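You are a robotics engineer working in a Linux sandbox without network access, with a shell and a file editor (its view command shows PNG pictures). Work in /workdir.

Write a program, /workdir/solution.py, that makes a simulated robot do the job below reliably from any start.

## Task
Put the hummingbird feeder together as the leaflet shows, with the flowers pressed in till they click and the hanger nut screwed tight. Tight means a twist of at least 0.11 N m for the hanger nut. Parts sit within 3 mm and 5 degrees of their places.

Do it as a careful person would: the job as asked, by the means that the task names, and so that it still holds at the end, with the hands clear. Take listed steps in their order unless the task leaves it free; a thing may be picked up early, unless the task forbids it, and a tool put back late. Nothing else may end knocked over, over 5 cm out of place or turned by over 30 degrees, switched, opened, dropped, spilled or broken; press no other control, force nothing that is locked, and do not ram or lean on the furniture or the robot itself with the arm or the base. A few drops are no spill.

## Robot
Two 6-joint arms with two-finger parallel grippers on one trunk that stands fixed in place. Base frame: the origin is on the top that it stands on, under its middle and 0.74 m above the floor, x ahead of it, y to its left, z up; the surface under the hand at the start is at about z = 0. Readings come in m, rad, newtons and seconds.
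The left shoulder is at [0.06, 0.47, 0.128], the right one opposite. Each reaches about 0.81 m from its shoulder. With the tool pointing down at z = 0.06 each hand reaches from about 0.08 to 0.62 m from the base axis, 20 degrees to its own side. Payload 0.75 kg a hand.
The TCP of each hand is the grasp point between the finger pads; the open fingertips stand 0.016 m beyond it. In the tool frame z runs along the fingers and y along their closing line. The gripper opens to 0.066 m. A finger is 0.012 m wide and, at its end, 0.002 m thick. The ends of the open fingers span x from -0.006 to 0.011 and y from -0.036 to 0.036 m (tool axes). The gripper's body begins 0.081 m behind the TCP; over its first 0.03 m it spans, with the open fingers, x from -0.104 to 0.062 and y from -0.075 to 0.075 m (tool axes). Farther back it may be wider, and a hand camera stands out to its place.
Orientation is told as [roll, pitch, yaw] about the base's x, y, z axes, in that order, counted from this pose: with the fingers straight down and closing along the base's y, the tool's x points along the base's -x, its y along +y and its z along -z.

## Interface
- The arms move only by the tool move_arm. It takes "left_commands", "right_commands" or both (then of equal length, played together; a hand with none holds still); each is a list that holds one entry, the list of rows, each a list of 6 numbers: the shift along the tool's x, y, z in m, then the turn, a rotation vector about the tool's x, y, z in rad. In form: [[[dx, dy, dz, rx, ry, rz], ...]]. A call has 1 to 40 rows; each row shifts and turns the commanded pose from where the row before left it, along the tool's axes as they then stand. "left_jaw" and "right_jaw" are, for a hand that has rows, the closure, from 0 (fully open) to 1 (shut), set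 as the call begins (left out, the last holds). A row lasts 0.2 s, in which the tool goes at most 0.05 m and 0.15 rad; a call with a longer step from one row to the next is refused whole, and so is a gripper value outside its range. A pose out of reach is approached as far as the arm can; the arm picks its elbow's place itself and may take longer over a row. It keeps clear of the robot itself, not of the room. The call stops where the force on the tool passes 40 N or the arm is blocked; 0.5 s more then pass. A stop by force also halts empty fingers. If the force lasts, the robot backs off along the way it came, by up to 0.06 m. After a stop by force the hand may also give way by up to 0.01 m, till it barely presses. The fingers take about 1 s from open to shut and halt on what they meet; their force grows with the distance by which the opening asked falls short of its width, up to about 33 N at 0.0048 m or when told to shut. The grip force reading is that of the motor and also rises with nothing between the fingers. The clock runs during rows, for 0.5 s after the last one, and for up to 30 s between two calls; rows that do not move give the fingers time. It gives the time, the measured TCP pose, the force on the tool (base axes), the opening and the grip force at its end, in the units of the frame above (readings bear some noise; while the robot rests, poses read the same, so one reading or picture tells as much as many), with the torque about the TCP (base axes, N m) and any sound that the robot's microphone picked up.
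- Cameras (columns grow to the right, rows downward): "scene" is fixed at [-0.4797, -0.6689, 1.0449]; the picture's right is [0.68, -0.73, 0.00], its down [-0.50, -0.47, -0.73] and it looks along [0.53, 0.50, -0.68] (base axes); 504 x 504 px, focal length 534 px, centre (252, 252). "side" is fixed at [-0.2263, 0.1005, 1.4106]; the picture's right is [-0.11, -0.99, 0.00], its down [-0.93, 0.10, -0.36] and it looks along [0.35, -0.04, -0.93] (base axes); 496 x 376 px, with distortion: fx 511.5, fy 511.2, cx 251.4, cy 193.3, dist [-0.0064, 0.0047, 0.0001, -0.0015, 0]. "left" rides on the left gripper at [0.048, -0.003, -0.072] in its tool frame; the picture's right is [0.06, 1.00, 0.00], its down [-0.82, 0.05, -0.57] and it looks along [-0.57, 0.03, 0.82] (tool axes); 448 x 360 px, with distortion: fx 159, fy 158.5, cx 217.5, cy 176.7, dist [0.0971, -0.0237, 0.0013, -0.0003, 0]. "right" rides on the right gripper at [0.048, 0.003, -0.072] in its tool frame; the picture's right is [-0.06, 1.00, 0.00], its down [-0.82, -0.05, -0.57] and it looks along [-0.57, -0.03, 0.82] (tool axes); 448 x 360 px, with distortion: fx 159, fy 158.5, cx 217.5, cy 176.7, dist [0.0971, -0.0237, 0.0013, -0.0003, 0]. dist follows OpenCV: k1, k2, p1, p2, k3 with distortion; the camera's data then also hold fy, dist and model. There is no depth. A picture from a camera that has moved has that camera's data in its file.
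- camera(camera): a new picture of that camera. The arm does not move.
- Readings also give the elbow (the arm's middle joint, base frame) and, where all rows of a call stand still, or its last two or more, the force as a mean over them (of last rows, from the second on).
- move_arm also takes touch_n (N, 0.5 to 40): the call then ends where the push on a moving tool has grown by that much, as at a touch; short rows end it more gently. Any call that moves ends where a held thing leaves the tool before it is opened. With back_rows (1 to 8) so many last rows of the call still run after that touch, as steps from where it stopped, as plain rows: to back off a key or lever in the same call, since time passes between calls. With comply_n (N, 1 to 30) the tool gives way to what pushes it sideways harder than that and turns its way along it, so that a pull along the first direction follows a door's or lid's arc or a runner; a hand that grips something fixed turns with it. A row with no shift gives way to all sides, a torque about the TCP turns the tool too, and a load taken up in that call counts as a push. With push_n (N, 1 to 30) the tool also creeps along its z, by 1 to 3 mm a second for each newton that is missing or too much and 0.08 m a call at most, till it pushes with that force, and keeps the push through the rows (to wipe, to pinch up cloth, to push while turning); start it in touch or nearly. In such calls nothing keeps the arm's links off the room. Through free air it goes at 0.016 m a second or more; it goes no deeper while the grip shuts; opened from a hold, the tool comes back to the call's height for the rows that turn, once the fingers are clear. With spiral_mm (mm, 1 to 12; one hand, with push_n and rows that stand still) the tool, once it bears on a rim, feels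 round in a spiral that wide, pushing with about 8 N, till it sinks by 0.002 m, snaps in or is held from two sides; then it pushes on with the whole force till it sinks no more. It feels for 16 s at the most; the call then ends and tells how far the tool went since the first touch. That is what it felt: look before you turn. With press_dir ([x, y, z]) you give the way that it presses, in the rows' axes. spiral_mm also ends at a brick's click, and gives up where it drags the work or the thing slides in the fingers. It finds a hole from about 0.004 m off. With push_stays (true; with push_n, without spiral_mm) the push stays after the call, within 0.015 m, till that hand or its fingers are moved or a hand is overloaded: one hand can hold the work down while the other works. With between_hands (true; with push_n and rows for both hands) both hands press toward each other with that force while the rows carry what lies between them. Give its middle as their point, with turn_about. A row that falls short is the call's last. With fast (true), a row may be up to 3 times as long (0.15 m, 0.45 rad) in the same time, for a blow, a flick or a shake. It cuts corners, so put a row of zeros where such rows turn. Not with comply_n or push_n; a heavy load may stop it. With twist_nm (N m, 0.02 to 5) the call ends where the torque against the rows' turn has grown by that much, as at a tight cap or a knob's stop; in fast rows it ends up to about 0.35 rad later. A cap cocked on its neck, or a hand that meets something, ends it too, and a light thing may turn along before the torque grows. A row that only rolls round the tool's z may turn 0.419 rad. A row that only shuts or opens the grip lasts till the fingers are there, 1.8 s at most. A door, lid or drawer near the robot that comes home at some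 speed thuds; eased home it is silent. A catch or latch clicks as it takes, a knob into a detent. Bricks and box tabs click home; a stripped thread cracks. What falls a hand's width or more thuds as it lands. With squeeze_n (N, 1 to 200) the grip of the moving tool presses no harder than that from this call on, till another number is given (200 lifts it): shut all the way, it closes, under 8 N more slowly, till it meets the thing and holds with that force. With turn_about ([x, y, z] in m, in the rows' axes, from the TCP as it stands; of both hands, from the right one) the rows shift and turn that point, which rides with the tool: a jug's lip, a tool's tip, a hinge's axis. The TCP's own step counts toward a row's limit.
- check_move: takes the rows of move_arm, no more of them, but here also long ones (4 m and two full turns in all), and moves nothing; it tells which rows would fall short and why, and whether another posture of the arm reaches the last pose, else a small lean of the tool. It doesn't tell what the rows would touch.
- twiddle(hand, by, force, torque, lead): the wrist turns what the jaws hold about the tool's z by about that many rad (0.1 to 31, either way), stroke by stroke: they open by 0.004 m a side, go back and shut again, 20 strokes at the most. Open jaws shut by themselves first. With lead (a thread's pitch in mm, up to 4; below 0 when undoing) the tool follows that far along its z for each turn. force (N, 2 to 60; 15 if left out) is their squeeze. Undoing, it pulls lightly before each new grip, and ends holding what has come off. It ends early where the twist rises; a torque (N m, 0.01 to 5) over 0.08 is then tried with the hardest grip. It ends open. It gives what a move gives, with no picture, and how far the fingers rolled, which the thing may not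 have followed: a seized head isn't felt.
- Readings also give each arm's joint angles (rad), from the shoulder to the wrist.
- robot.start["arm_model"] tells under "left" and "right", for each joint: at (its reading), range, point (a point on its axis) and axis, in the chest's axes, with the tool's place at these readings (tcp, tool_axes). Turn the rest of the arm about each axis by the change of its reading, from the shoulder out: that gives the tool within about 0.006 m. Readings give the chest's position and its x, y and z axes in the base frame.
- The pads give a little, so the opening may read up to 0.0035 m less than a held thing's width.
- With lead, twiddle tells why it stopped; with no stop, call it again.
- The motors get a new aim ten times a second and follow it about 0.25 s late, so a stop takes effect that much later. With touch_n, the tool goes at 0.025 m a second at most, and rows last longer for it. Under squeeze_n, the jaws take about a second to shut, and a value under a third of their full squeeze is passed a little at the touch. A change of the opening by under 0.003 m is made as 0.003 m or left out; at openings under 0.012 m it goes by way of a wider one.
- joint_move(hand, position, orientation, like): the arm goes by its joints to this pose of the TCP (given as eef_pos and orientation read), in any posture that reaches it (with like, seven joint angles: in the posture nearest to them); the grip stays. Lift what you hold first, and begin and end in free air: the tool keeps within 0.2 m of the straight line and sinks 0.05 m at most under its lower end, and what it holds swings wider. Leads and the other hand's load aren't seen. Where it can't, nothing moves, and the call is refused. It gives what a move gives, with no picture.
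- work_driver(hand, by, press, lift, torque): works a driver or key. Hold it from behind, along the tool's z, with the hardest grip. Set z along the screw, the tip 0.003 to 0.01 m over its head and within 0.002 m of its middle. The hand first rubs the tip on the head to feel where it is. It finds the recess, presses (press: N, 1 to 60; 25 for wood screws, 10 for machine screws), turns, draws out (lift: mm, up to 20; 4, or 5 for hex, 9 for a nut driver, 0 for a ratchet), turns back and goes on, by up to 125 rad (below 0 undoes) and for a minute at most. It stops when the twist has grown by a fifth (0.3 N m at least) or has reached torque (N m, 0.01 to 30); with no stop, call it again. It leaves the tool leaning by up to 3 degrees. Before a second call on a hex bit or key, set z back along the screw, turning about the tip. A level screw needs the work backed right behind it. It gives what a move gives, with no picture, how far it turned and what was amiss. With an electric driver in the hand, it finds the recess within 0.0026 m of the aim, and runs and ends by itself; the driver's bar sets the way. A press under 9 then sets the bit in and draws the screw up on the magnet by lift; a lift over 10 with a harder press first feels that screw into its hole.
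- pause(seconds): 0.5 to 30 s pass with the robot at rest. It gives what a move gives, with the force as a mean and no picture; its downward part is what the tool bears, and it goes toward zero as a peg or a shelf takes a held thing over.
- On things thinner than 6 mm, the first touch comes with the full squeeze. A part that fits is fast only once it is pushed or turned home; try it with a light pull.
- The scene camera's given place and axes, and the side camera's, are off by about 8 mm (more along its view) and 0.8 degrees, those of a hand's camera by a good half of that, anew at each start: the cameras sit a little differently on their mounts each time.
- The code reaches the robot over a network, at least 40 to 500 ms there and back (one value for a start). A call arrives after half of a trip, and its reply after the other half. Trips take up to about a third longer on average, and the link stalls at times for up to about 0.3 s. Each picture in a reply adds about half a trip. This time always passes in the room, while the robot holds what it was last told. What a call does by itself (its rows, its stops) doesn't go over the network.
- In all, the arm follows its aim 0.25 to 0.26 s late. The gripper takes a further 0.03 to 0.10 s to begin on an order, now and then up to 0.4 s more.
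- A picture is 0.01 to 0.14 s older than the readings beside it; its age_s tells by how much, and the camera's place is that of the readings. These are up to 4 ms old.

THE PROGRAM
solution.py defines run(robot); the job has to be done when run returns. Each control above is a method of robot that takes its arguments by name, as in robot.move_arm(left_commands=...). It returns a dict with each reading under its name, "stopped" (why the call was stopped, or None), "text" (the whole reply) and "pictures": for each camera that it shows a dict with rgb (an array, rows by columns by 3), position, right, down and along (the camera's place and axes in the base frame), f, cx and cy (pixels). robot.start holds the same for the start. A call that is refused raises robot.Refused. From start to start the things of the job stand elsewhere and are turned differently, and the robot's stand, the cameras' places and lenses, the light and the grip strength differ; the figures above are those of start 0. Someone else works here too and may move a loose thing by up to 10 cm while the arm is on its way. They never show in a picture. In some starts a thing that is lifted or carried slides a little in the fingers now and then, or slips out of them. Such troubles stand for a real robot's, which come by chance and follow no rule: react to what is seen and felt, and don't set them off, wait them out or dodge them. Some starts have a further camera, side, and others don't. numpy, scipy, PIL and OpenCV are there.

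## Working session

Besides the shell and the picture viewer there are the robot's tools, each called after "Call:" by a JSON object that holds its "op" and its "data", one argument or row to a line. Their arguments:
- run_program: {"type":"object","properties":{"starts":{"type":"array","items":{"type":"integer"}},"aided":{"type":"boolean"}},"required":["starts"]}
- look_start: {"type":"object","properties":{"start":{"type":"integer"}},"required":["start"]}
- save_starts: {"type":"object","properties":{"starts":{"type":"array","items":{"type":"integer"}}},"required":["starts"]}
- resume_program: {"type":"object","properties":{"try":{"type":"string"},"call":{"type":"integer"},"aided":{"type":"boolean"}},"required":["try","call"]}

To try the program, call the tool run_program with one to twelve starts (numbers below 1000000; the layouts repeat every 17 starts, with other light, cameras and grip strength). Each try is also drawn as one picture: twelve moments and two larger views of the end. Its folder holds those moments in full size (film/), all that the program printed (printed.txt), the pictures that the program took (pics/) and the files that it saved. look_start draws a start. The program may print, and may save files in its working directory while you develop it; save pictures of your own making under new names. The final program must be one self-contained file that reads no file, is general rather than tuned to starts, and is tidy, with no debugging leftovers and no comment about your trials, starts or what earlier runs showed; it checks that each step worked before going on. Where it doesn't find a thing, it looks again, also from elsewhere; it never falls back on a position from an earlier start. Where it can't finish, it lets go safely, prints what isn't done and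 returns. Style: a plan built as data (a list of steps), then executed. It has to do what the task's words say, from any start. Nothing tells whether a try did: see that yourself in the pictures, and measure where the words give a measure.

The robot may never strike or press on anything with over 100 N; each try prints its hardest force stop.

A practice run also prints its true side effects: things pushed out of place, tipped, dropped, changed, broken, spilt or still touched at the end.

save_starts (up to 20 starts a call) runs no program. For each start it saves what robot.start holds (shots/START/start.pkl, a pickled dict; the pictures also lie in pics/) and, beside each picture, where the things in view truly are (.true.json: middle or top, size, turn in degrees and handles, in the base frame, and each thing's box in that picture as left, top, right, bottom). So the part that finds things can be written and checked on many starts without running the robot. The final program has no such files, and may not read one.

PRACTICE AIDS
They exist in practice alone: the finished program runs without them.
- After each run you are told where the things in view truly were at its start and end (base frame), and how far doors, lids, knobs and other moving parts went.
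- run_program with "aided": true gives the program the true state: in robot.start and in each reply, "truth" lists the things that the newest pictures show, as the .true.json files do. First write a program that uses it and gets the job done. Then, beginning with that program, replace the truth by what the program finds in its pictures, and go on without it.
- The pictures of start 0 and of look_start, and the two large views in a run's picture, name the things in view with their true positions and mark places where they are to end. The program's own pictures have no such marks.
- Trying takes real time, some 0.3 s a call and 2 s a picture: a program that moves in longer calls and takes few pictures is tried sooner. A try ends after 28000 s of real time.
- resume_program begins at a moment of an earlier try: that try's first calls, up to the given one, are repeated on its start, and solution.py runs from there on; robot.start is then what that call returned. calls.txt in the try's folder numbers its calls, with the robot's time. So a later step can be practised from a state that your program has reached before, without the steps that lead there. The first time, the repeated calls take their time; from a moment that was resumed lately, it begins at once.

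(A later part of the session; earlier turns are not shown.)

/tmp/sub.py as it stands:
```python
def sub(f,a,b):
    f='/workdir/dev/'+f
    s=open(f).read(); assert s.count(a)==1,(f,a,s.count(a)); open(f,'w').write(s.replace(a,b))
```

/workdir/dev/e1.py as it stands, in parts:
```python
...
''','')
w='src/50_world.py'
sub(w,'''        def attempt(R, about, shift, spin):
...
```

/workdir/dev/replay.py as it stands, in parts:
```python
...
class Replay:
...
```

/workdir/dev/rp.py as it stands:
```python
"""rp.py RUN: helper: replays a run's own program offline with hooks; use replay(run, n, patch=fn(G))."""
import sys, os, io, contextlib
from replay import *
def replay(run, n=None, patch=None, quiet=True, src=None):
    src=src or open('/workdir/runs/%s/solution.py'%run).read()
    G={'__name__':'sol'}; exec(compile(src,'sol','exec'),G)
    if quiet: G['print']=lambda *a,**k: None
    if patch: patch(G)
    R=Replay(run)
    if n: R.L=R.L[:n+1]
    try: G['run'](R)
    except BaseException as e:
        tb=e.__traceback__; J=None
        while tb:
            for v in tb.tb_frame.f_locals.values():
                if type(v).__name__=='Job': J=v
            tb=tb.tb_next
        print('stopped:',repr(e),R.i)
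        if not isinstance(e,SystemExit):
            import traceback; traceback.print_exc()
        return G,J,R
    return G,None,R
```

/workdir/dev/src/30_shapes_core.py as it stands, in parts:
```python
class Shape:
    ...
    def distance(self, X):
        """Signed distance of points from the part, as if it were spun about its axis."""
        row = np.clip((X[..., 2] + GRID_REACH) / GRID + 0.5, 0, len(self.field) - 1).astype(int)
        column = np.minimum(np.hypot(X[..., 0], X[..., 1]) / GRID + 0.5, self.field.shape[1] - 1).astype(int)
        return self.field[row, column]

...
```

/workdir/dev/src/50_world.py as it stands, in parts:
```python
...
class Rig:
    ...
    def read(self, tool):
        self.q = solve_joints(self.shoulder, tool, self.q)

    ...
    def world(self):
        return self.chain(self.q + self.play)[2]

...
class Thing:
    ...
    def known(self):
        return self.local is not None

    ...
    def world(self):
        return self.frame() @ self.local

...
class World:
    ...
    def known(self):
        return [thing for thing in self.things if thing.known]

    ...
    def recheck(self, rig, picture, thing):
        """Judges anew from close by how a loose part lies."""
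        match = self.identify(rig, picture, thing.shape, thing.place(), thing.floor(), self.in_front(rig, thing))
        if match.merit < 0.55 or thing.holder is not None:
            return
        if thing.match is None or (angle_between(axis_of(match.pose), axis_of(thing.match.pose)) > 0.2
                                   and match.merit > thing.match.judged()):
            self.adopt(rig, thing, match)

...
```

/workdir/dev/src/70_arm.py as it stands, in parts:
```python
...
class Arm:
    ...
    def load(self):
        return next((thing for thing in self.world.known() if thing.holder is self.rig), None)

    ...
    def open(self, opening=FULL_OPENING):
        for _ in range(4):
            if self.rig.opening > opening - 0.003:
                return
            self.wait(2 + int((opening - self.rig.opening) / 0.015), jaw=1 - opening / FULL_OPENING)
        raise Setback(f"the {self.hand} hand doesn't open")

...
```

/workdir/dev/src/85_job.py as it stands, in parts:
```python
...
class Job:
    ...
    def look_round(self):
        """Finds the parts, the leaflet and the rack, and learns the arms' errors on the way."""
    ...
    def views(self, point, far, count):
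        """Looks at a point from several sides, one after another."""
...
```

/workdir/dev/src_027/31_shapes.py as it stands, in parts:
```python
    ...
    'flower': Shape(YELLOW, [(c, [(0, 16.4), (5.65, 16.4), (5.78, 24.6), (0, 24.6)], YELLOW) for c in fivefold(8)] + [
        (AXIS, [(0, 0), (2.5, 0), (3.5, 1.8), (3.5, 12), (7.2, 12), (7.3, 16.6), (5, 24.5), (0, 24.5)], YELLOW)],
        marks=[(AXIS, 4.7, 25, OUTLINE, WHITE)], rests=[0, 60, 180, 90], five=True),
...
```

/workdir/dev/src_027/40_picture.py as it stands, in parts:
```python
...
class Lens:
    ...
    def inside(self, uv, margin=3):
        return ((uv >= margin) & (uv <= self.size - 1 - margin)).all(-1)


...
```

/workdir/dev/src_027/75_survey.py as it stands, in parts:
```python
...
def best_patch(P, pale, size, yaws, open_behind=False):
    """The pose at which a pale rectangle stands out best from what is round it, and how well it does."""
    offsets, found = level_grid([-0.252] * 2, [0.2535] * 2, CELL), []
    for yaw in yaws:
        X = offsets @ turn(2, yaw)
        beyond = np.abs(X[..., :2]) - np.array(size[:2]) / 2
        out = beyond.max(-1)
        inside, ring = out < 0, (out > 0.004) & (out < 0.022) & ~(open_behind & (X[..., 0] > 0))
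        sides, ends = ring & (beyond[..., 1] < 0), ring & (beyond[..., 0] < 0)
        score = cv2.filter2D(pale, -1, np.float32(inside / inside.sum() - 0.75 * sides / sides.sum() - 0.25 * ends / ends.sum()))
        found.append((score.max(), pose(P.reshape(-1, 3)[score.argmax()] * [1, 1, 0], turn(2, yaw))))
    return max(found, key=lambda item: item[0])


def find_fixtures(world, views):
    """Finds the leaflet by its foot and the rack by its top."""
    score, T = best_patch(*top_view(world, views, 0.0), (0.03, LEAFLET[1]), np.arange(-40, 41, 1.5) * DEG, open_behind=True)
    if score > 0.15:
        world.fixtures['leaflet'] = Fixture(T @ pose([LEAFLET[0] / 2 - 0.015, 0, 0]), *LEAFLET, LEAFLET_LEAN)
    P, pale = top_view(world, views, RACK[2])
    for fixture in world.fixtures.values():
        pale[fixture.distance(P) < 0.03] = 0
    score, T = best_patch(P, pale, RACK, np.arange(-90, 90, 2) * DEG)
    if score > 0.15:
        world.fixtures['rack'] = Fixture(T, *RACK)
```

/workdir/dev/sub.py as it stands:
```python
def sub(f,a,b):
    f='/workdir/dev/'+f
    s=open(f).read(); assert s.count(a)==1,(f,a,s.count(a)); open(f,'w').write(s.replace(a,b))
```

```bash
cd /workdir/dev; python3 - <<'EOF'
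from sub import sub
sub('src/31_shapes.py',"(3.5, 1.8), (3.5, 12), (7.2, 12), (7.3, 16.6)","(3.6, 1.8), (3.6, 11.8), (8, 11.8), (8.1, 16.6)")
sub('src/50_world.py',"if match.merit < 0.55 or thing.holder is not None:","if match.merit < 0.5 or thing.holder is not None:")
EOF
grep -h SURVEY ../runs/02[67]*/detail.txt | sed 's/.*\] {/{/' | sed 's/array//g' ; python3 - <<'EOF'
import pickle,glob,sys
sys.path.insert(0,'/workdir/dev')
from replay import read_log
v=pickle.load(open('/workdir/dev/views.pkl','rb')); print(type(v), list(v)[:3] if isinstance(v,dict) else len(v)); x=v[list(v)[0]] if isinstance(v,dict) else v[0]; print([type(a) for a in x],[getattr(a,'shape',None) for a in x])
import json
for s in range(17):
    t=json.load(open(glob.glob('/workdir/shots/%d/pics/*scene.true.json'%s)[0])); t=t['things'] if isinstance(t,dict) else t
    print(s,[(o['name'][-4:],o['centre'],o['yaw']) for o in t if o['name'] in('flower rack','leaflet','feeder basin')],[o['tilt'] for o in t if 'feeding' in o['name']])
EOF
```

```text
{'leaflet': ([670.5,  37.7,   0. ]), 'rack': ([ 259., -341.,    0.])}
{'leaflet': ([628.5, 164.6,   0. ]), 'rack': ([ 262., -182.,    0.])}
{'leaflet': ([637.3, 219. ,   0. ]), 'rack': ([ 256., -212.,    0.])}
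{'leaflet': ([643.5, 248.6,   0. ]), 'rack': ([ 250., -191.,    0.])}
{'leaflet': ([562.5,  60.8,   0. ]), 'rack': ([ 211., -236.,    0.])}
{'leaflet': ([602.9, 269.8,   0. ]), 'rack': ([ 259., -134.,    0.])}
{'leaflet': ([619.5, 331.7,   0. ]), 'rack': ([265., -83.,   0.])}
{'leaflet': ([618.7, 243.3,   0. ]), 'rack': ([ 259., -182.,    0.])}
{'leaflet': ([499.5, 146.6,   0. ]), 'rack': ([ 166., -233.,    0.])}
{'leaflet': ([649.5, 130.7,   0. ]), 'rack': ([ 199., -176.,    0.])}
{'leaflet': ([634.5, 294.8,   0. ]), 'rack': ([ 697., -620.,    0.])}
{'leaflet': ([655.5, 351.8,   0. ]), 'rack': ([ 226., -122.,    0.])}
<class 'dict'> ['026_start0', '026_start2', '026_start3']
[<class 'list'>, <class 'dict'>, <class 'list'>, <class 'list'>] [None, None, None, None]
0 [('asin', [0.361, 0.019, 0.097], -89.0), ('rack', [0.26, -0.185, 0.011], -90.0), ('flet', [0.628, 0.24, 0.133], -93.0)] [0, 0, 0, 0, 0]
1 [('asin', [0.355, -0.141, 0.097], -90.0), ('rack', [0.248, -0.341, 0.011], -89.0), ('flet', [0.657, 0.032, 0.133], -91.0)] [0, 0, 0, 0, 180]
2 [('asin', [0.287, 0.017, 0.097], -161.0), ('rack', [0.21, -0.235, 0.011], -90.0), ('flet', [0.595, 0.149, 0.133], -87.0)] [0, 0, 0, 0, 0]
3 [('asin', [0.394, -0.065, 0.097], -75.0), ('rack', [0.26, -0.285, 0.011], -90.0), ('flet', [0.651, 0.09, 0.133], -87.0)] [0, 0, 0, 0, 0]
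4 [('asin', [0.267, 0.026, 0.097], -89.0), ('flet', [0.539, 0.147, 0.133], -88.0), ('rack', [0.287, -0.223, 0.011], -99.0)] [0, 0, 0, 0, 0]
5 [('asin', [0.333, 0.029, 0.097], -98.0), ('rack', [0.26, -0.185, 0.011], -90.0), ('flet', [0.619, 0.239, 0.133], -83.0)] [0, 0, 0, 0, 0]
6 [('asin', [0.251, -0.03, 0.097], -87.0), ('flet', [0.496, 0.145, 0.133], -91.0), ('rack', [0.16, -0.235, 0.011], -90.0)] [0, 0, 0, 0, 0]
7 [('asin', [0.37, 0.02, 0.097], -95.0), ('rack', [0.202, -0.173, 0.011], -75.0), ('flet', [0.644, 0.142, 0.133], -88.0)] [180, 0, 0, 0, 0]
8 [('asin', [0.355, 0.059, 0.097], -90.0), ('rack', [0.207, -0.122, 0.011], -70.0), ('flet', [0.64, 0.293, 0.133], -89.0)] [0, 0, 0, 0, 0]
9 [('asin', [0.376, 0.133, 0.097], -90.0), ('rack', [0.227, -0.123, 0.011], -102.0), ('flet', [0.657, 0.338, 0.133], -89.0)] [0, 0, 0, 0, 0]
10 [('asin', [0.351, 0.037, 0.097], -99.0), ('rack', [0.26, -0.185, 0.011], -90.0), ('flet', [0.63, 0.159, 0.133], -92.0)] [0, 0, 0, 0, 0]
11 [('asin', [0.38, 0.022, 0.097], -97.0), ('rack', [0.253, -0.206, 0.011], -89.0), ('flet', [0.624, 0.231, 0.133], -86.0)] [0, 0, 0, 0, 59]
12 [('asin', [0.4, 0.06, 0.097], -104.0), ('rack', [0.26, -0.185, 0.011], -90.0), ('flet', [0.637, 0.261, 0.133], -89.0)] [0, 0, 0, 0, 0]
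13 [('asin', [0.336, -0.05, 0.097], -88.0), ('flet', [0.56, 0.065, 0.133], -89.0), ('rack', [0.21, -0.235, 0.011], -90.0)] [0, 0, 0, 0, 0]
14 [('asin', [0.355, 0.059, 0.097], -90.0), ('rack', [0.26, -0.135, 0.011], -90.0), ('flet', [0.601, 0.264, 0.133], -102.0)] [0, 0, 0, 0, 0]
15 [('asin', [0.34, 0.127, 0.097], -98.0), ('rack', [0.26, -0.085, 0.011], -90.0), ('flet', [0.613, 0.328, 0.133], -89.0)] [0, 0, 0, 0, 180]
16 [('asin', [0.41, 0.121, 0.097], -94.0), ('rack', [0.26, -0.085, 0.011], -90.0), ('flet', [0.629, 0.3, 0.133], -92.0)] [0, 0, 0, 0, 0]
```

```bash
cd /workdir/dev; python3 - <<'EOF'
from sub import sub
s='src/75_survey.py'
sub(s,"score = cv2.filter2D(pale, -1, np.float32(inside / inside.sum() - 0.75 * sides / sides.sum() - 0.25 * ends / ends.sum()))",
"kernel = inside / inside.sum() - 0.75 * sides / sides.sum() - 0.25 * ends / ends.sum()\n        score = cv2.filter2D(pale, -1, np.float32(kernel), borderType=cv2.BORDER_CONSTANT)")
sub(s,'''    for fixture in world.fixtures.values():
        pale[fixture.distance(P) < 0.03] = 0
''','''    pale[(np.abs(P[..., 1]) > 0.54) | (P[..., 0] > 0.62) | (P[..., 0] < 0.03)] = 0
    for fixture in world.fixtures.values():
        pale[fixture.distance(P) < 0.03] = 0
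''')
EOF
cat > t36.py <<'EOF'
from rp import *
import glob,numpy as np,time
parts=''.join(open(f).read()+'\n' for f in sorted(glob.glob('/workdir/dev/src/*.py')))+open('rec.py').read()+open('viz.py').read()+open('exp/dbg.py').read().split('def wrap_method')[0]
for run in sys.argv[1:]:
    G={'__name__':'sol'}; exec(compile(parts,'sol','exec'),G); R=Replay(run); bp=G['best_patch']; sc=[]
    def f(*a,**k): r=bp(*a,**k); sc.append(round(float(r[0]),2)); return r
    G['best_patch']=f; J=G['Job'](R); t=time.process_time(); J.look_round(); tr={o['name']:o for o in R.start['truth']}
    print(run,sc,[(k,np.round((G['pos'](x.T)-tr[n]['centre'])[:2]*1e3).tolist()) for (k,x),n in zip(J.world.fixtures.items(),('leaflet','flower rack')) if n in tr],[t.kind for t in J.world.things if not t.sure],[(t.kind,int(G['tilt_of'](t.world())*57.3)) for t in J.world.known() if G['tilt_of'](t.world())>0.3],'%.0fs'%(time.process_time()-t),flush=True)
EOF
(python3 t36.py 027_start8 027_start1 027_start11 027_start14 027_start6 026_start2 026_start3 027_start5 > o1.txt 2>&1 &) ; python3 t36.py 027_start7 027_start15 027_start9 026_start4 027_start10 027_start12 027_start13 026_start0; sleep 10; cat o1.txt
```

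```text
027_start7 [0.82, 0.72] [('leaflet', [5.0, -6.0]), ('rack', [-3.0, 0.0])] [] [('cover', 178), ('nut', 90), ('flower', 178)] 10s
027_start15 [0.81, 0.66] [('leaflet', [6.0, 1.0]), ('rack', [5.0, 2.0])] ['flower'] [('nut', 89), ('flower', 177)] 11s
027_start9 [0.88, 0.91] [('leaflet', [-2.0, 11.0]), ('rack', [-1.0, 1.0])] ['flower'] [('nut', 90)] 10s
026_start4 [0.82, 0.66] [('leaflet', [2.0, 4.0]), ('rack', [2.0, 2.0])] [] [('nut', 88)] 8s
027_start10 [0.76, 0.68] [('leaflet', [-2.0, 6.0]), ('rack', [2.0, 3.0])] [] [('nut', 89)] 9s
027_start12 [0.87, 0.87] [('leaflet', [6.0, -15.0]), ('rack', [-10.0, -6.0])] [] [('nut', 91)] 7s
027_start13 [0.85, 0.63] [('leaflet', [2.0, -6.0]), ('rack', [1.0, -1.0])] [] [('nut', 90)] 10s
026_start0 [0.85, 0.88] [('leaflet', [6.0, 3.0]), ('rack', [2.0, 3.0])] [] [('nut', 89)] 8s
027_start8 [0.87, 0.78] [('leaflet', [-6.0, 2.0]), ('rack', [-5.0, 0.0])] [] [('nut', 88), ('flower', 177)] 10s
027_start1 [0.86, 0.8] [('leaflet', [13.0, 9.0]), ('rack', [14.0, 0.0])] [] [('nut', 87), ('flower', 179)] 10s
027_start11 [0.84, 0.74] [('leaflet', [13.0, -12.0]), ('rack', [3.0, -6.0])] [] [('nut', 88), ('flower', 58)] 10s
027_start14 [0.86, 0.55] [('leaflet', [2.0, 6.0]), ('rack', [-1.0, 1.0])] ['flower'] [] 11s
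027_start6 [0.85, 0.58] [('leaflet', [3.0, 2.0]), ('rack', [6.0, 2.0])] [] [('nut', 89)] 9s
026_start2 [0.87, 0.63] [('leaflet', [9.0, -7.0]), ('rack', [4.0, -4.0])] [] [('moat', 179), ('nut', 89), ('flower', 177)] 11s
026_start3 [0.86, 0.56] [('leaflet', [10.0, -0.0]), ('rack', [5.0, 1.0])] ['moat'] [('moat', 85), ('nut', 89)] 11s
027_start5 [0.88, 0.87] [('leaflet', [-0.0, 4.0]), ('rack', [-1.0, 3.0])] [] [('stopper', 167), ('nut', 87)] 9s
```

```bash
cd /workdir/dev; for f in ../runs/02[67]*/detail.txt; do echo -n "$(basename $(dirname $f)): "; grep -h SURVEY $f | tr ';' '\n' | grep -oE "[a-z]+\*?\[[^]]*\] tilt [0-9]+/[0-9]+ n[0-9]+( MISS)?" | awk -F'tilt ' '{split($2,a,"[/ ]"); d=a[1]-a[2]; if (d>20||d<-20||$0~/MISS/) printf "%s; ", $0}'; echo; done
```

```text
026_start0: 
026_start2: 
026_start3: 
026_start4: 
027_start1: 
027_start10: 
027_start11: 
027_start12: 
027_start13: 
027_start14: 
027_start15: 
027_start5: 
027_start6: 
027_start7: 
027_start8: 
027_start9: 
```

```bash
cd /workdir/dev; grep -h SURVEY ../runs/027_start7/detail.txt ../runs/026_start2/detail.txt | cut -c1-900; python3 - <<'EOF'
from sub import sub
s=open('t36.py').read()
s=s.replace("G['best_patch']=f;","""W_=G['World']; ad=W_.adopt
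    def adopt(w,rig,t,m):
        ad(w,rig,t,m)
        if G['tilt_of'](t.world())>0.3 and t.kind!='nut' or t.kind in ('cover','moat'): print('   adopt',R.i,t.kind,'tilt %.0f merit %.2f far %.2f'%(G['tilt_of'](t.world())*57.3,m.merit,np.linalg.norm(G['pos'](m.pose))))
    W_.adopt=adopt
    G['best_patch']=f;""")
open('t37.py','w').write(s)
EOF
python3 t37.py 027_start7 026_start2
```

```text
#56 SURVEY basin [-2.3 -4.4  0.3] tilt 0/0 n28; cover [ 4.2 -5.7 -0.5] tilt 0/0 n12; shade [-5. -7. -1.] tilt 0/0 n15; stopper [ 4.  -2.2 -0.5] tilt 0/0 n11; moat [-7.9 -5.  -0.1] tilt 0/0 n13; tube [ 1.9 -5.4 -0.4] tilt 0/0 n10; nut [-9.3 -6.   0.2] tilt 90/90 n6; flower [-2.8 -2.6 -0.6] tilt 0/0 n14; flower [-6.2 -4.5 -0.7] tilt 0/0 n17; flower [-8.9 -4.  -0.7] tilt 0/0 n10; flower [-7.2 -2.1 -0.3] tilt 179/180 n4; flower [-6.1 -7.2 -0.7] tilt 0/0 n5 [] {'leaflet': array([649.5, 130.7,   0. ]), 'rack': array([ 199., -176.,    0.])}
   adopt 0 cover tilt 178 merit 0.88 far 0.42
   adopt 34 moat tilt 0 merit 0.68 far 0.41
   adopt 37 flower tilt 179 merit 0.67 far 0.37
027_start7 [0.82, 0.72] [('leaflet', [5.0, -6.0]), ('rack', [-3.0, 0.0])] [] [('cover', 178), ('nut', 90), ('flower', 178)] 10s
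   adopt 12 cover tilt 0 merit 0.95 far 0.41
   adopt 40 moat tilt 94 merit 0.59 far 0.34
   adopt 43 moat tilt 177 merit 0.64 far 0.43
   adopt 56 flower tilt 178 merit 0.57 far 0.39
026_start2 [0.87, 0.63] [('leaflet', [9.0, -7.0]), ('rack', [4.0, -4.0])] [] [('moat', 179), ('nut', 89), ('flower', 177)] 11s
```

```bash
cd /workdir/dev; sed 's#dev/src/#dev/src_027/#' t37.py > t38.py; python3 t38.py 027_start7 026_start2; diff src_027/50_world.py src/50_world.py | head -120 | grep -c .; diff src_027/30_shapes_core.py src/30_shapes_core.py
```

```text
   adopt 0 cover tilt 178 merit 0.86 far 0.42
   adopt 1 moat tilt 0 merit 0.56 far 0.42
   adopt 9 cover tilt 0 merit 0.95 far 0.47
   adopt 37 flower tilt 179 merit 0.72 far 0.37
027_start7 [0.82, 0.72] [('leaflet', [5.0, -11.0]), ('rack', [-3.0, -3.0])] [] [('nut', 90), ('flower', 179)] 9s
   adopt 12 cover tilt 0 merit 0.95 far 0.41
   adopt 43 moat tilt 177 merit 0.61 far 0.43
026_start2 [0.88, 0.63] [('leaflet', [9.0, -10.0]), ('rack', [4.0, -4.0])] [] [('moat', 178), ('nut', 90)] 9s
79
43a44,48
>     def settled(self, R):
>         """How the part comes to rest when it is let go on a floor turned by R."""
>         rest = min(self.rests[:3], key=lambda rest: abs(np.arccos(rest[2, 2]) - angle_between(R[:, 2], UP)))
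>         return swing(R[:, 2], turn(2, azimuth(R[:, 2])) @ rest[:, 2]) @ R
> 
101c106
<             if (eye[2] - z * MM) * (z - 0.5) > 0 and r * MM > 1.2 * pixel:
---
>             if unit(eye - P.mean(0))[2] > 0.3 and r * MM > 1.2 * pixel:
```

```bash
cd /workdir/dev; ls; wc -l src/*.py; cat build.py; cat exp/dbg.py; cat exp/full.py
```

```text
at.py
ba.py
ba0.pkl
batch.py
bfit.pkl
bfit.py
bfit2.pkl
bfit2.py
build.py
cam0.pkl
common.py
cp.bin
cp.py
cp2.bin
d.py
e1.py
exp
explib.py
g1.png
g2.png
g3.png
grav.py
kfit.py
kin.py
lib.py
meas0.py
mksnaps.py
moves.py
o1.txt
o2.txt
rec.py
replay.py
rp.py
sfm.py
sfm0.pkl
sn.py
snaps
src
src_027
st.py
sub.py
t1.py
t10.py
t11.py
t12.py
t13.py
t14.py
t15.py
t16.py
t17.py
t2.py
t20.py
t21.py
t22.py
t23.py
t24.py
t25.py
t26.py
t27.py
t28.py
t29.py
t3.py
t30.py
t31.py
t32.py
t33.py
t34.py
t35.py
t36.py
t37.py
t38.py
t4.py
t5.py
t6.py
t7.py
t8.py
t9.py
views.pkl
viz.py
vv.py
    16 src/00_head.py
   123 src/10_geometry.py
    61 src/20_kinematics.py
     8 src/29_shapes_head.py
   136 src/30_shapes_core.py
    32 src/31_shapes.py
   148 src/40_picture.py
   150 src/45_match.py
   389 src/50_world.py
   154 src/60_space.py
   214 src/70_arm.py
    62 src/75_survey.py
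   271 src/80_grasps.py
   449 src/85_job.py
    60 src/90_plan.py
  2273 total
import sys, glob, base64
parts=[open(f).read() for f in sorted(glob.glob('/workdir/dev/src/*.py'))]
text=''.join(p.rstrip('\n')+('\n\n' if i==0 else '\n\n\n') for i,p in enumerate(parts)).rstrip('\n')+'\n'
if len(sys.argv)>1:
    text+='\n\n'+open('/workdir/dev/rec.py').read()+open('/workdir/dev/viz.py').read()
    if len(sys.argv)>2: text+='\nBLOB = base64.b64decode(%r)\n'%base64.b64encode(open(sys.argv[2],'rb').read())
    else: text+='\nBLOB = None\n'
    text+=open('/workdir/dev/exp/dbg.py').read()+open('/workdir/dev/exp/%s.py'%sys.argv[1]).read()
compile(text,'solution.py','exec')
open('/workdir/solution.py','w').write(text); print(len(text.splitlines()),'lines')
def mm(v): return np.round(np.asarray(v) * 1e3, 1)
DETAIL = None
def note(*a):
    global DETAIL
    if DETAIL is None: DETAIL = open('detail.txt', 'w') if type(ROBOT.robot).__name__ != 'Replay' else __import__('sys').stdout
    DETAIL.write('#%d ' % ROBOT.n + ' '.join(str(x) for x in a) + '\n'); DETAIL.flush()
def tell(t):
    T = t.local
    if T is None: return t.kind + ' unknown'
    return '%s@%s p%s tilt %.1f az %.0f spin %.1f sup %s' % (t.kind, getattr(t.holder, 'kind', getattr(t.holder, 'hand', 'table')), mm(pos(T)), tilt_of(t.world()) / DEG, azimuth(axis_of(t.world())) / DEG,
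        wrap(azimuth(T[:3, 0]), FIFTH) / DEG, t.match and '%.2f/%.2f' % (t.match.support, t.match.view))
def true_of(t):
    c = [o for o in ROBOT.truth or [] if NAME.get(o['name']) == t.kind]
    if not c or not t.known: return ''
    p = apply(t.world(), UP * t.shape.height / 2); o = min(c, key=lambda o: np.linalg.norm(p - o['centre']))
    return 'TRUE %s foot %s tilt %s' % (mm(o['centre']).astype(int).tolist(), o['foot_top_z'][0], o['tilt'])
def wrap_method(cls, name, after):
    f = getattr(cls, name)
    def g(s, *a, **k):
        r = f(s, *a, **k); after(s, r, *a, **k); return r
    setattr(cls, name, g)
def after_look(a, pic):
    R = a.robot
    if R.file: cv2.imwrite('v%04d_%s.jpg' % (R.n, a.hand), draw(a.world, a.rig, pic)[..., ::-1])
    note('look', a.hand, 'w%.1f' % (a.rig.opening * 1e3), ' '.join('%s%.2f' % (t.kind[:2], t.match.support) for t in a.world.things if t.match), 'MISS', ','.join(t.kind[:2] + '?' * (not t.known) for t in a.world.things if t.misses or not t.known), tell(a.load) + ' ' + true_of(a.load) if a.load else '')
wrap_method(Arm, 'look', after_look)
wrap_method(Job, 'approach', lambda j, r, t, seat: note('APPROACH', tell(t), true_of(t), r[0].hand, 'pitch %.0f' % (np.arctan2(r[1][2, 0], -r[1][2, 2]) / DEG), 'final', getattr(r[2], 'final', r[2]), 'q', r[0].q.round(2)))
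wrap_method(Job, 'leave', lambda j, r, arm, t, *a: note('LEFT', tell(t), true_of(t)))
wrap_method(Job, 'put_down', lambda j, r, arm, t, *a: note('PUT', tell(t), true_of(t)))
wrap_method(Job, 'look_round', lambda j, r: note('SURVEY', compare(j.world, ROBOT.start.get('truth') or []), [t.kind for t in j.world.things if not t.sure], {k: mm(pos(f.T)) for k, f in j.world.fixtures.items()}))
PLAN[0].do = Job.look_round
_enter = Job.enter
def enter(J, arm, thing, frame, rim):
    f = Arm.line; log = []
    def line(a, goal, *x, **k):
        r = f(a, goal, *x, **k)
        if k.get('free') is False: log.append('%s' % ' '.join('%.1f' % v for v in mm(apply(thing.world(), UP * FITS[thing.kind].mouth) - apply(frame, UP * (FITS[thing.kind].mouth + rim)))))
        return r
    Arm.line = line
    try: _enter(J, arm, thing, frame, rim)
    finally: Arm.line = f; note('ENTER %s rim %.1f: %d pecks %s' % (thing.kind, rim * 1e3, len(log), ' | '.join(log)))
Job.enter = enter
wrap_method(Arm, 'press', lambda a, r, force, point, about=None: note('  press %s' % force, r, mm(apply(a.tool, point)), 'F', a.reading('force')))
_stroke = Job.stroke
def stroke(J, arm, nut, twists):
    n = len(twists)
    try: return _stroke(J, arm, nut, twists)
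    finally: note('STROKE', ' '.join('%d' % (1e3 * v) for v in twists[n:]), tell(nut), true_of(nut), [o['yaw'] for o in ROBOT.truth or [] if 'basin' in o['name']])
Job.stroke = stroke
_attempt = attempt
def attempt(action, *arguments):
    def act(*a):
        try: action(*a)
        except Setback as e: note('SETBACK', e, [f.name for f in traceback.extract_tb(e.__traceback__)][1:]); print('#%d' % ROBOT.n, end=' '); raise
    return _attempt(act, *arguments)
_carry_out = carry_out
def carry_out(job, step):
    t0, c0 = time.time(), time.process_time(); r = _carry_out(job, step)
    note('STEP', step.name, r, 't', ROBOT.last.get('time'), 'real %.0f cpu %.0f' % (time.time() - t0, time.process_time() - c0))
    if ROBOT.file: open('cp_%02d.bin' % PLAN.index(step), 'wb').write(freeze(job))
    global JOB; JOB = job
    return r
_run = run
def run(robot):
    global ROBOT
    ROBOT = Recorder(robot); _run(ROBOT); after_run()
def after_run(): pass
def resumed(robot):
    global ROBOT
    ROBOT = robot = Recorder(robot); J = thaw(BLOB, robot)
    return robot, J, J.world
```

```bash
cd /workdir/dev; cat src/85_job.py
```

```text
# ---------------------------------------------------------------- handling the parts

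SPOTS = level_grid([-0.004] * 2, [0.0042] * 2, 0.0005).reshape(-1, 3)
WRIST_TURN = 2.8
TIGHTENING = 0.16  # N m over the twist of the running nut


def tight(rises):
    return (rises[-4:] > TIGHTENING).sum() >= 2


def next_peck(misses):
    """The offset at which a hole is likeliest to be hit, after misses at some others."""
    def catch(spots):
        return np.exp(-(cdist(SPOTS[:, :2], spots[:, :2]) / 0.0015) ** 2)

    chance = np.exp(-(np.linalg.norm(SPOTS, axis=1) / 0.0024) ** 2) * (1 - 0.85 * catch(misses)).prod(1)
    return SPOTS[(chance @ catch(SPOTS)).argmax()]


class Job:
    """The two arms at work on the feeder."""

    def __init__(self, robot):
        self.robot, self.world = robot, World(robot.start)
        self.arms = {hand: Arm(robot, self.world, hand) for hand in HANDS}

    def other(self, arm):
        return next(a for a in self.arms.values() if a is not arm)

    def park(self, arm):
        if np.abs(arm.q - PARKED * mirror(arm.hand)).max() > 0.1:
            arm.travel(PARKED * mirror(arm.hand))

    # Looking

    def look_round(self):
        """Finds the parts, the leaflet and the rack, and learns the arms' errors on the way."""
        world, shots, views = self.world, [], []
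        for arm in self.arms.values():
            world.observe(arm.rig, self.robot.start['pictures'][arm.hand])
            arm.line(shifted(arm.tool, np.array([-0.03, 0, max(0.28 - pos(arm.tool)[2], 0.01)])), 0.03)
        for arm in self.arms.values():
            self.park(arm)
        for arm in self.arms.values():
            for q in survey_joints(arm.rig):
                arm.steer(between(arm.q, q, 0.06))
                shots.append((arm.rig, arm.snap()))
                world.observe(*shots[-1])
            arm.steer(between(arm.q, PARKED * mirror(arm.hand), 0.06))
        for rig, data in shots:
            picture = world.observe(rig, data)
            views.append((rig.camera(), picture))
        for arm in self.arms.values():
            arm.take(arm.reply)
        find_fixtures(world, views)

    def views(self, point, far, count):
        """Looks at a point from several sides, one after another."""
        world, taken = self.world, []
        options = [(arm, q) for arm in self.arms.values() for q in view_joints(Space(world, arm.rig, parked=True), point, far)]
        for _ in range(min(count, len(options))):
            def cost(option):
                arm, q = option
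                way = unit(pos(arm.rig.chain(q)[2] @ arm.rig.eye()) - point)
                alike = max((way @ seen for seen in taken), default=0)
                return np.linalg.norm((q - arm.q) * JOINT_LEVERS) + 4 * max(alike - 0.5, 0)

            arm, q = min(options, key=cost)
            self.look_from(arm, q)
            taken.append(unit(pos(arm.rig.camera()) - point))
            yield arm

    def look_from(self, arm, q):
        self.park(self.other(arm))
        arm.travel(q)
        arm.look()

    def find(self, thing):
        """Looks from one place after another till a part is found: round where it was last, then all over the table."""
        if thing.sure:
            return
        near = thing.place() if thing.known else np.zeros(3)
        if thing.known and any(thing.sure for _ in self.views(near, 0.24, 3)):
            return
        for arm in sorted(self.arms.values(), key=lambda arm: np.linalg.norm(arm.rig.shoulder - near)):
            for q in survey_joints(arm.rig):
                if Space(self.world, arm.rig, parked=True).clearance(q, arm.balls()) > 0.015:
                    self.look_from(arm, q)
                    if thing.sure:
                        return
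        raise Setback(f"the {thing.kind} isn't to be seen")

    # Taking and letting go

    def approach(self, thing, seat):
        """Brings a hand before a part and looks at it; gives the arm, its grasp and the seat that it can serve."""
        target, seen_by, blind = seat, None, 0
        for _ in range(8):
            if not thing.sure:
                self.find(thing)
                target, seen_by = seat, None
            _, hand, T = best_pick(self.world, thing, seat)
            if hand:
                target = seat
            elif target is not seat:
                _, hand, T = best_pick(self.world, thing, target)
            if not hand and thing.holder is None and thing.kind != 'basin':
                target = best_stopover(self.world, thing, seat)
                _, hand, T = best_pick(self.world, thing, target)
            if not hand:
                break
            arm = self.arms[hand]
            if arm is seen_by and arm.near(backed(T), 0.02, 0.25):
                return arm, T, target
            self.park(self.other(arm))
            opening = widest_opening(Space(self.world, arm.rig, [thing]), thing.kind, T)
            arm.travel(arm.rig.joints_for(backed(T)), jaw=1 - opening / FULL_OPENING)
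            picture = arm.look()
            if thing.kind != 'basin':
                self.world.recheck(arm.rig, picture, thing)
                blind += thing.match is None
                thing.misses = int(thing.match is None and blind < 3)
                if thing.misses:
                    arm.rig.shun()
            seen_by = arm
        raise Setback(f"the {thing.kind} can't be got at")

    def grip(self, thing, seat):
        """Closes a hand on a part; gives the arm and the seat to go to."""
        arm, T, target = self.approach(thing, seat)
        arm.open(widest_opening(Space(self.world, arm.rig, [thing]), thing.kind, T))
        arm.line(backed(T, 0.015))
        arm.settle(backed(T, 0.015), 2 * MM, PAD, tries=6)
        arm.line(T, 0.006)
        arm.settle(T, 1.2 * MM, PAD, tries=4)
        arm.shut()
        if not arm.filled(thing.kind):
            self.let_go(arm, thing)
            arm.look()
            raise Setback(f"the {thing.kind} wasn't gripped")
        local = inv(arm.tool) @ thing.world()
        local = shifted(local, -apply(local, UP * FITS[thing.kind].grip) * [0, 1, 0])
        jolt = spread([1.5 * MM, 1.5 * MM, 0.8 * MM], [0.02, 0.02, 0.15], rot(arm.tool).T)
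        self.world.put(thing, arm.rig, arm.tool @ local, pivoted(jolt, pos(local) - PAD))
        return arm, target

    def check_hold(self, arm, thing):
        """Sees how a part sits in the fingers."""
        arm.look()
        if not arm.filled(thing.kind):
            raise Setback(f'the {thing.kind} slipped out of the fingers')

    def lift(self, arm, thing):
        """Raises a part off the table, or off the rod."""
        height = max(LIFT, (ROD_TOP + 0.015 - thing.floor()) * on_rod(self.world, thing))
        arm.line(shifted(arm.tool, UP * height), 0.01)
        self.check_hold(arm, thing)

    def let_go(self, arm, thing):
        arm.open(opening_for(thing.kind))
        arm.line(backed(arm.tool), 0.012)

    def put_down(self, arm, thing, frame):
        """Lowers a part on to the table and leaves it there."""
        T = frame @ inv(thing.local)
        arm.line(shifted(T, UP * 0.008), 0.008)
        arm.settle(shifted(T, UP * 0.008), MM, PAD)
        arm.line(shifted(T, -UP * 0.003), 0.003, free=False)
        R = thing.shape.settled(rot(frame))
        self.world.put(thing, None, thing.shape.resting(thing.place(), R), table_spread(thing.shape, R, 0.003, 0.1))
        self.let_go(arm, thing)
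        picture = arm.look()
        if thing.kind != 'basin':
            self.world.recheck(arm.rig, picture, thing)

    # Carrying

    def best_frame(self, arm, thing, seat):
        """The best of a seat's frames for the part as it is held."""
        tools = seat.frames @ inv(thing.local)
        merit = seat.rate(Space(self.world, arm.rig, [thing]), thing.kind, tools, margin=0.3)
        merit -= arm.rig.effort(arm.rig.joints_for(shifted(tools, UP * seat.rise)))
        if thing.kind == 'cover' and seat.final:
            merit[np.arange(len(merit)) % (len(SPINS) // 5) > 0] -= 2.5
        if not np.isfinite(merit).any():
            raise Setback(f"the {thing.kind} can't be put in its place as it is held")
        return seat.frames[merit.argmax()]

    def sight(self, arm, thing, above):
        """Looks at the feeder past the part in the hand, from as near a pose of the tool as will do; true if it is seen."""
        rig, basin = arm.rig, self.world['basin']
        hidden = 1 - np.uint8(arm.picture.blocked)
        blank(hidden, rig.lens, apply(inv(rig.eye()) @ thing.local, thing.shape.hull))
        shifts = np.array([far * heading(spin) + UP * up for far in (0.03, 0.06, 0.1, 0.15, 0.2, 0.25)
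                           for spin in SPINS[::2] for up in (-0.08, -0.04, 0.01, 0.06)])
        tools = shifted(above, shifts)
        uv = rig.lens.project(apply(inv(tools @ rig.eye()) @ basin.world(), basin.shape.hull[basin.shape.hull[:, 2] < 0.03][::3]))
        share = (rig.lens.inside(uv, 12) * sample(hidden, uv)).mean(1)
        q = rig.joints_for(tools)
        merit = np.minimum(share, 0.8) - 2 * np.linalg.norm(shifts, axis=1) - 0.5 * rig.distaste(q)
        merit[~in_range(q, 0.05) | (Space(self.world, rig).clearance(q, arm.balls()) < 0.02)] = -np.inf
        if np.isfinite(merit).any():
            arm.travel(q[merit.argmax()])
        self.check_hold(arm, thing)
        seen = any(part.match for part in basin.with_riders(self.world) if part.big)
        if not seen:
            rig.shun()
        return seen

    def carry(self, arm, thing, seat):
        """Brings a part over its seat, after a look at the feeder; gives the part's pose in the seat."""
        sighted, there = not seat.final, False
        for _ in range(7):
            frame = self.best_frame(arm, thing, seat_of(self.world, thing.kind) if seat.final else seat)
            above = shifted(frame, UP * seat.rise) @ inv(thing.local)
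            if not sighted:
                sighted = self.sight(arm, thing, above)
            elif there and arm.near(above, 0.012, 0.15):
                return frame
            else:
                arm.travel(arm.rig.joints_for(above))
                self.check_hold(arm, thing)
                there = True
        raise Setback(f"the {thing.kind} doesn't come over its place")

    def move_feeder(self, shift):
        """Lifts the feeder a little by its rod, and shifts or turns it."""
        basin = self.world['basin']
        arm, _ = self.grip(basin, shift)
        start = basin.world()
        motions = shift.motions(pos(start), easing(max(np.linalg.norm(shift.by) / 0.008, abs(shift.spin) / 0.07)))
        lifted = shifted(arm.tool, UP * shift.rise)
        arm.line(lifted, 0.004)
        arm.steer(arm.rig.joints_for(motions @ lifted))
        self.check_hold(arm, basin)
        self.put_down(arm, basin, basin.shape.resting(basin.place(), rot(squared(basin))))

    def bring(self, thing):
        """Brings a part over its seat on the feeder, if need be by way of the table; gives the arm."""
        for _ in range(7):
            self.find(thing)
            self.find(self.world['basin'])
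            shift = best_shift(self.world, thing, EASY if thing.kind == 'flower' else 0)
            if shift:
                self.move_feeder(shift)
                continue
            arm, seat = self.grip(thing, seat_of(self.world, thing.kind))
            self.lift(arm, thing)
            frame = self.carry(arm, thing, seat)
            if seat.final:
                return arm
            self.put_down(arm, thing, frame)
        raise Setback(f"the {thing.kind} doesn't get to the feeder")

    # Fitting

    def over_seat(self, thing):
        """Where the mouth of a held part is from where it will be in the seat under it."""
        mouth = UP * FITS[thing.kind].mouth
        return apply(thing.world(), mouth) - apply(seat_under(self.world, thing), mouth)

    def tool_over_seat(self, thing, offset):
        return shifted(seat_under(self.world, thing), offset) @ inv(thing.local)

    def peck(self, arm, thing, offset, depth):
        """Lowers a part gently through some offset from its seat; true if it gets down to a depth under that."""
        level = self.tool_over_seat(thing, offset)
        arm.line(shifted(level, UP * 0.006), 0.006)
        through = arm.sink(level, apply(thing.local, UP * FITS[thing.kind].mouth), depth)
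        if not arm.filled(thing.kind):
            raise Setback(f'the {thing.kind} slipped out of the fingers')
        return through

    def enter(self, arm, thing, rim):
        """Feels a part past a rim at some height over its seat: it pecks here and there, and looks again now and then."""
        misses, depth = np.zeros((0, 3)), min(0.006, rim - 0.003)
        for count in range(1, 13):
            level = max(misses[:, 2].max(), rim - 0.0025) if len(misses) else rim
            if self.peck(arm, thing, next_peck(misses) + UP * level, depth) or 'snap' in arm.sounds:
                return
            misses = np.r_[misses, [self.over_seat(thing)]]
            if count % 3 == 0:
                arm.line(shifted(arm.tool, UP * 0.008), 0.006)
                before = self.over_seat(thing)
                self.check_hold(arm, thing)
                misses += self.over_seat(thing) - before
                if tilt_of(thing.world()) > 12 * DEG:
                    break
        raise Setback(f"the {thing.kind} doesn't go in")

    def descend(self, arm, thing):
        """Takes a part down into its seat, a little at a time so that it can't press hard on the way."""
        def height():
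            return self.over_seat(thing)[2]

        arm.sounds = ''
        for rim in [rim for rim in rims(thing.kind) if rim < height() + 0.004] + [0.0]:
            for stop in np.arange(rim + 0.009, height() - 0.008, 0.02)[::-1]:
                arm.line(self.tool_over_seat(thing, UP * stop), 0.008, free=False)
                if height() > stop + 0.007:
                    self.enter(arm, thing, height())
            if rim:
                self.enter(arm, thing, rim)
        arm.sink(self.tool_over_seat(thing, 0), apply(thing.local, UP * FITS[thing.kind].mouth), 0.001)

    def leave(self, arm, thing, holder):
        """Leaves a part in its seat, and looks at it there."""
        seat = seat_under(self.world, thing)
        if thing.done:
            self.world.put(thing, holder, seat, spread(0.3 * MM, [0.004, 0.004, 0.1]))
        else:
            T = pose(np.r_[pos(seat)[:2], pos(thing.world())[2]], rot(squared(thing)))
            self.world.put(thing, holder, T, spread([0.8 * MM, 0.8 * MM, 2.5 * MM], [0.02, 0.02, 0.05]))
        self.let_go(arm, thing)
        arm.look()

    def stack(self, kind):
        """Slides a part down the rod."""
        thing = self.world[kind]
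        arm = self.bring(thing)
        self.descend(arm, thing)
        self.leave(arm, thing, self.world['basin'])
        thing.done = seated(thing)

    def push_home(self, arm, point):
        """Presses ever harder till there is a click."""
        q, at = arm.q.copy(), apply(arm.tool, point)
        for force in (7, 12, 17, 22, 28):
            if 'snap' in arm.sounds or not arm.press(force, point, q) or np.linalg.norm((apply(arm.tool, point) - at)[:2]) > 0.004:
                break
        arm.press(0, point)
        return 'snap' in arm.sounds

    def poke(self, flower):
        """Presses a flower that sits loose in its hole with the shut fingertips."""
        arm, T, _ = self.approach(flower, Seat(spun(flower.world()), 0.027))
        tip = min(FINGER_ENDS, key=lambda end: apply(T, end)[2])
        T = pose(apply(flower.world(), UP * flower.shape.height) - rot(T) @ tip, rot(T))
        arm.shut()
        arm.sounds = ''
        arm.line(shifted(T, UP * 0.006))
        arm.settle(shifted(T, UP * 0.006), MM, tip)
        arm.line(shifted(T, -UP * 0.004), 0.003, free=False)
        flower.done = self.push_home(arm, tip)
        arm.line(backed(shifted(T, UP * 0.008)))
        arm.look()

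    def plant(self):
        """Presses one more flower into the cover."""
        world, cover = self.world, self.world['cover']
        flower = min((t for t in world.all_of('flower') if not t.done),
                     key=lambda t: 0.3 * t.tries + (np.linalg.norm(t.place() - cover.place()) + (not t.sure) * 0.2 if t.known else 0.9))
        flower.tries += 1
        if flower.sure and seated(flower):
            return self.poke(flower)
        if flower.holder is cover:
            world.release(flower)
        arm = self.bring(flower)
        self.descend(arm, flower)
        flower.done = self.push_home(arm, pos(flower.local))
        self.leave(arm, flower, cover)

    def make_room(self):
        """Moves the feeder to where a hand can turn the nut from straight above."""
        self.find(self.world['basin'])
        shift = best_shift(self.world, self.world['nut'], EASY)
        if shift:
            self.move_feeder(shift)

    def sound(self, arm, nut):
        """Touches the rod's tip with the nut's face, beside the bore, and takes the nut's height in the hand from that."""
        rim = FITS['nut'].plug
        if self.peck(arm, nut, arm.tool[:3, 1] * 0.0065 + UP * (rim + 0.002), 0.008):
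            raise Setback("the rod's tip isn't where it was seen")
        nut.local = inv(arm.tool) @ shifted(nut.world(), UP * (rim - self.over_seat(nut)[2]))
        arm.line(shifted(arm.tool, UP * 0.006), 0.006)

    def stroke(self, arm, nut, twists):
        """Takes the nut afresh and turns it as far as the wrist goes, in small steps near its seat; true once it is tight."""
        pad = PAD * [0, 1, 1]
        arm.open(opening_for('nut'))
        arm.roll(-WRIST_TURN - arm.aim[5])
        arm.look()
        R = swing(axis_of(arm.tool), -UP) @ rot(arm.tool)
        arm.settle(pose(apply(nut.world(), UP * FITS['nut'].grip) - R @ pad, R), MM, pad, tries=4)
        arm.shut()
        if not arm.filled('nut'):
            raise Setback("the nut wasn't gripped")
        arm.press(5, pad)
        rises = np.zeros(1)
        while arm.aim[5] < WRIST_TURN - 0.05 and not tight(rises):
            step = min(0.08 if rises[-1] > 0.07 else 1.4 if pos(nut.local)[2] > NUT_HOME + 0.0025 else 0.28, WRIST_TURN - arm.aim[5])
            twists.append(arm.roll(step))
            rises = np.array(twists) - np.percentile(twists, 35)
            nut.local = shifted(nut.local, -UP * min(step * PITCH / (2 * np.pi), max(pos(nut.local)[2] - NUT_HOME, 0)))
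        arm.press(0, pad)
        return tight(rises)

    def screw(self):
        """Sets the nut on the rod and turns it down till it is tight."""
        world, nut = self.world, self.world['nut']
        if nut.holder is None:
            arm = self.bring(nut)
            self.sound(arm, nut)
            self.descend(arm, nut)
            arm.press(0, PAD)
            world.put(nut, world['basin'], seat_under(world, nut), spread([0.3 * MM, 0.3 * MM, 0.5 * MM], 0.005))
        else:
            arm, T, _ = self.approach(nut, seat_of(world, 'nut'))
            arm.line(T, 0.008)
        twists = []
        nut.done = any(self.stroke(arm, nut, twists) for _ in range(12))
        self.let_go(arm, nut)
        arm.look()

    # Setbacks and checks

    def start_afresh(self):
        for arm in self.arms.values():
            arm.rig.shunned.clear()

    def recover(self):
        """Frees the hands after a setback: a part still held is set down, one that has slipped is taken for lost."""
        for arm in self.arms.values():
            thing = arm.load
            arm.rig.shun()
            if thing and not arm.filled(thing.kind):
                self.world.lose(thing, landings(self.world, thing))
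            elif thing and thing.kind == 'basin':
                self.put_down(arm, thing, thing.shape.resting(thing.place(), rot(squared(thing))))
            elif thing:
                self.lift(arm, thing)
                self.put_down(arm, thing, self.carry(arm, thing, spare_seat(self.world, thing)))
            if Space(self.world, arm.rig).clearance(arm.q, arm.balls()) < 0.01 or thing and thing.misses:
                arm.open(min(max(arm.rig.opening + 0.012, opening_for(thing.kind) if thing else 0), FULL_OPENING))
                arm.line(backed(arm.tool))

    def inspect(self):
        """Looks at the finished feeder from two sides, and takes the hands away."""
        list(self.views(self.world['basin'].place(), 0.26, 2))
        self.clear_hands()

    def clear_hands(self):
        for arm in self.arms.values():
            self.park(arm)

    def planted(self):
        return sum(flower.done for flower in self.world.all_of('flower'))
```

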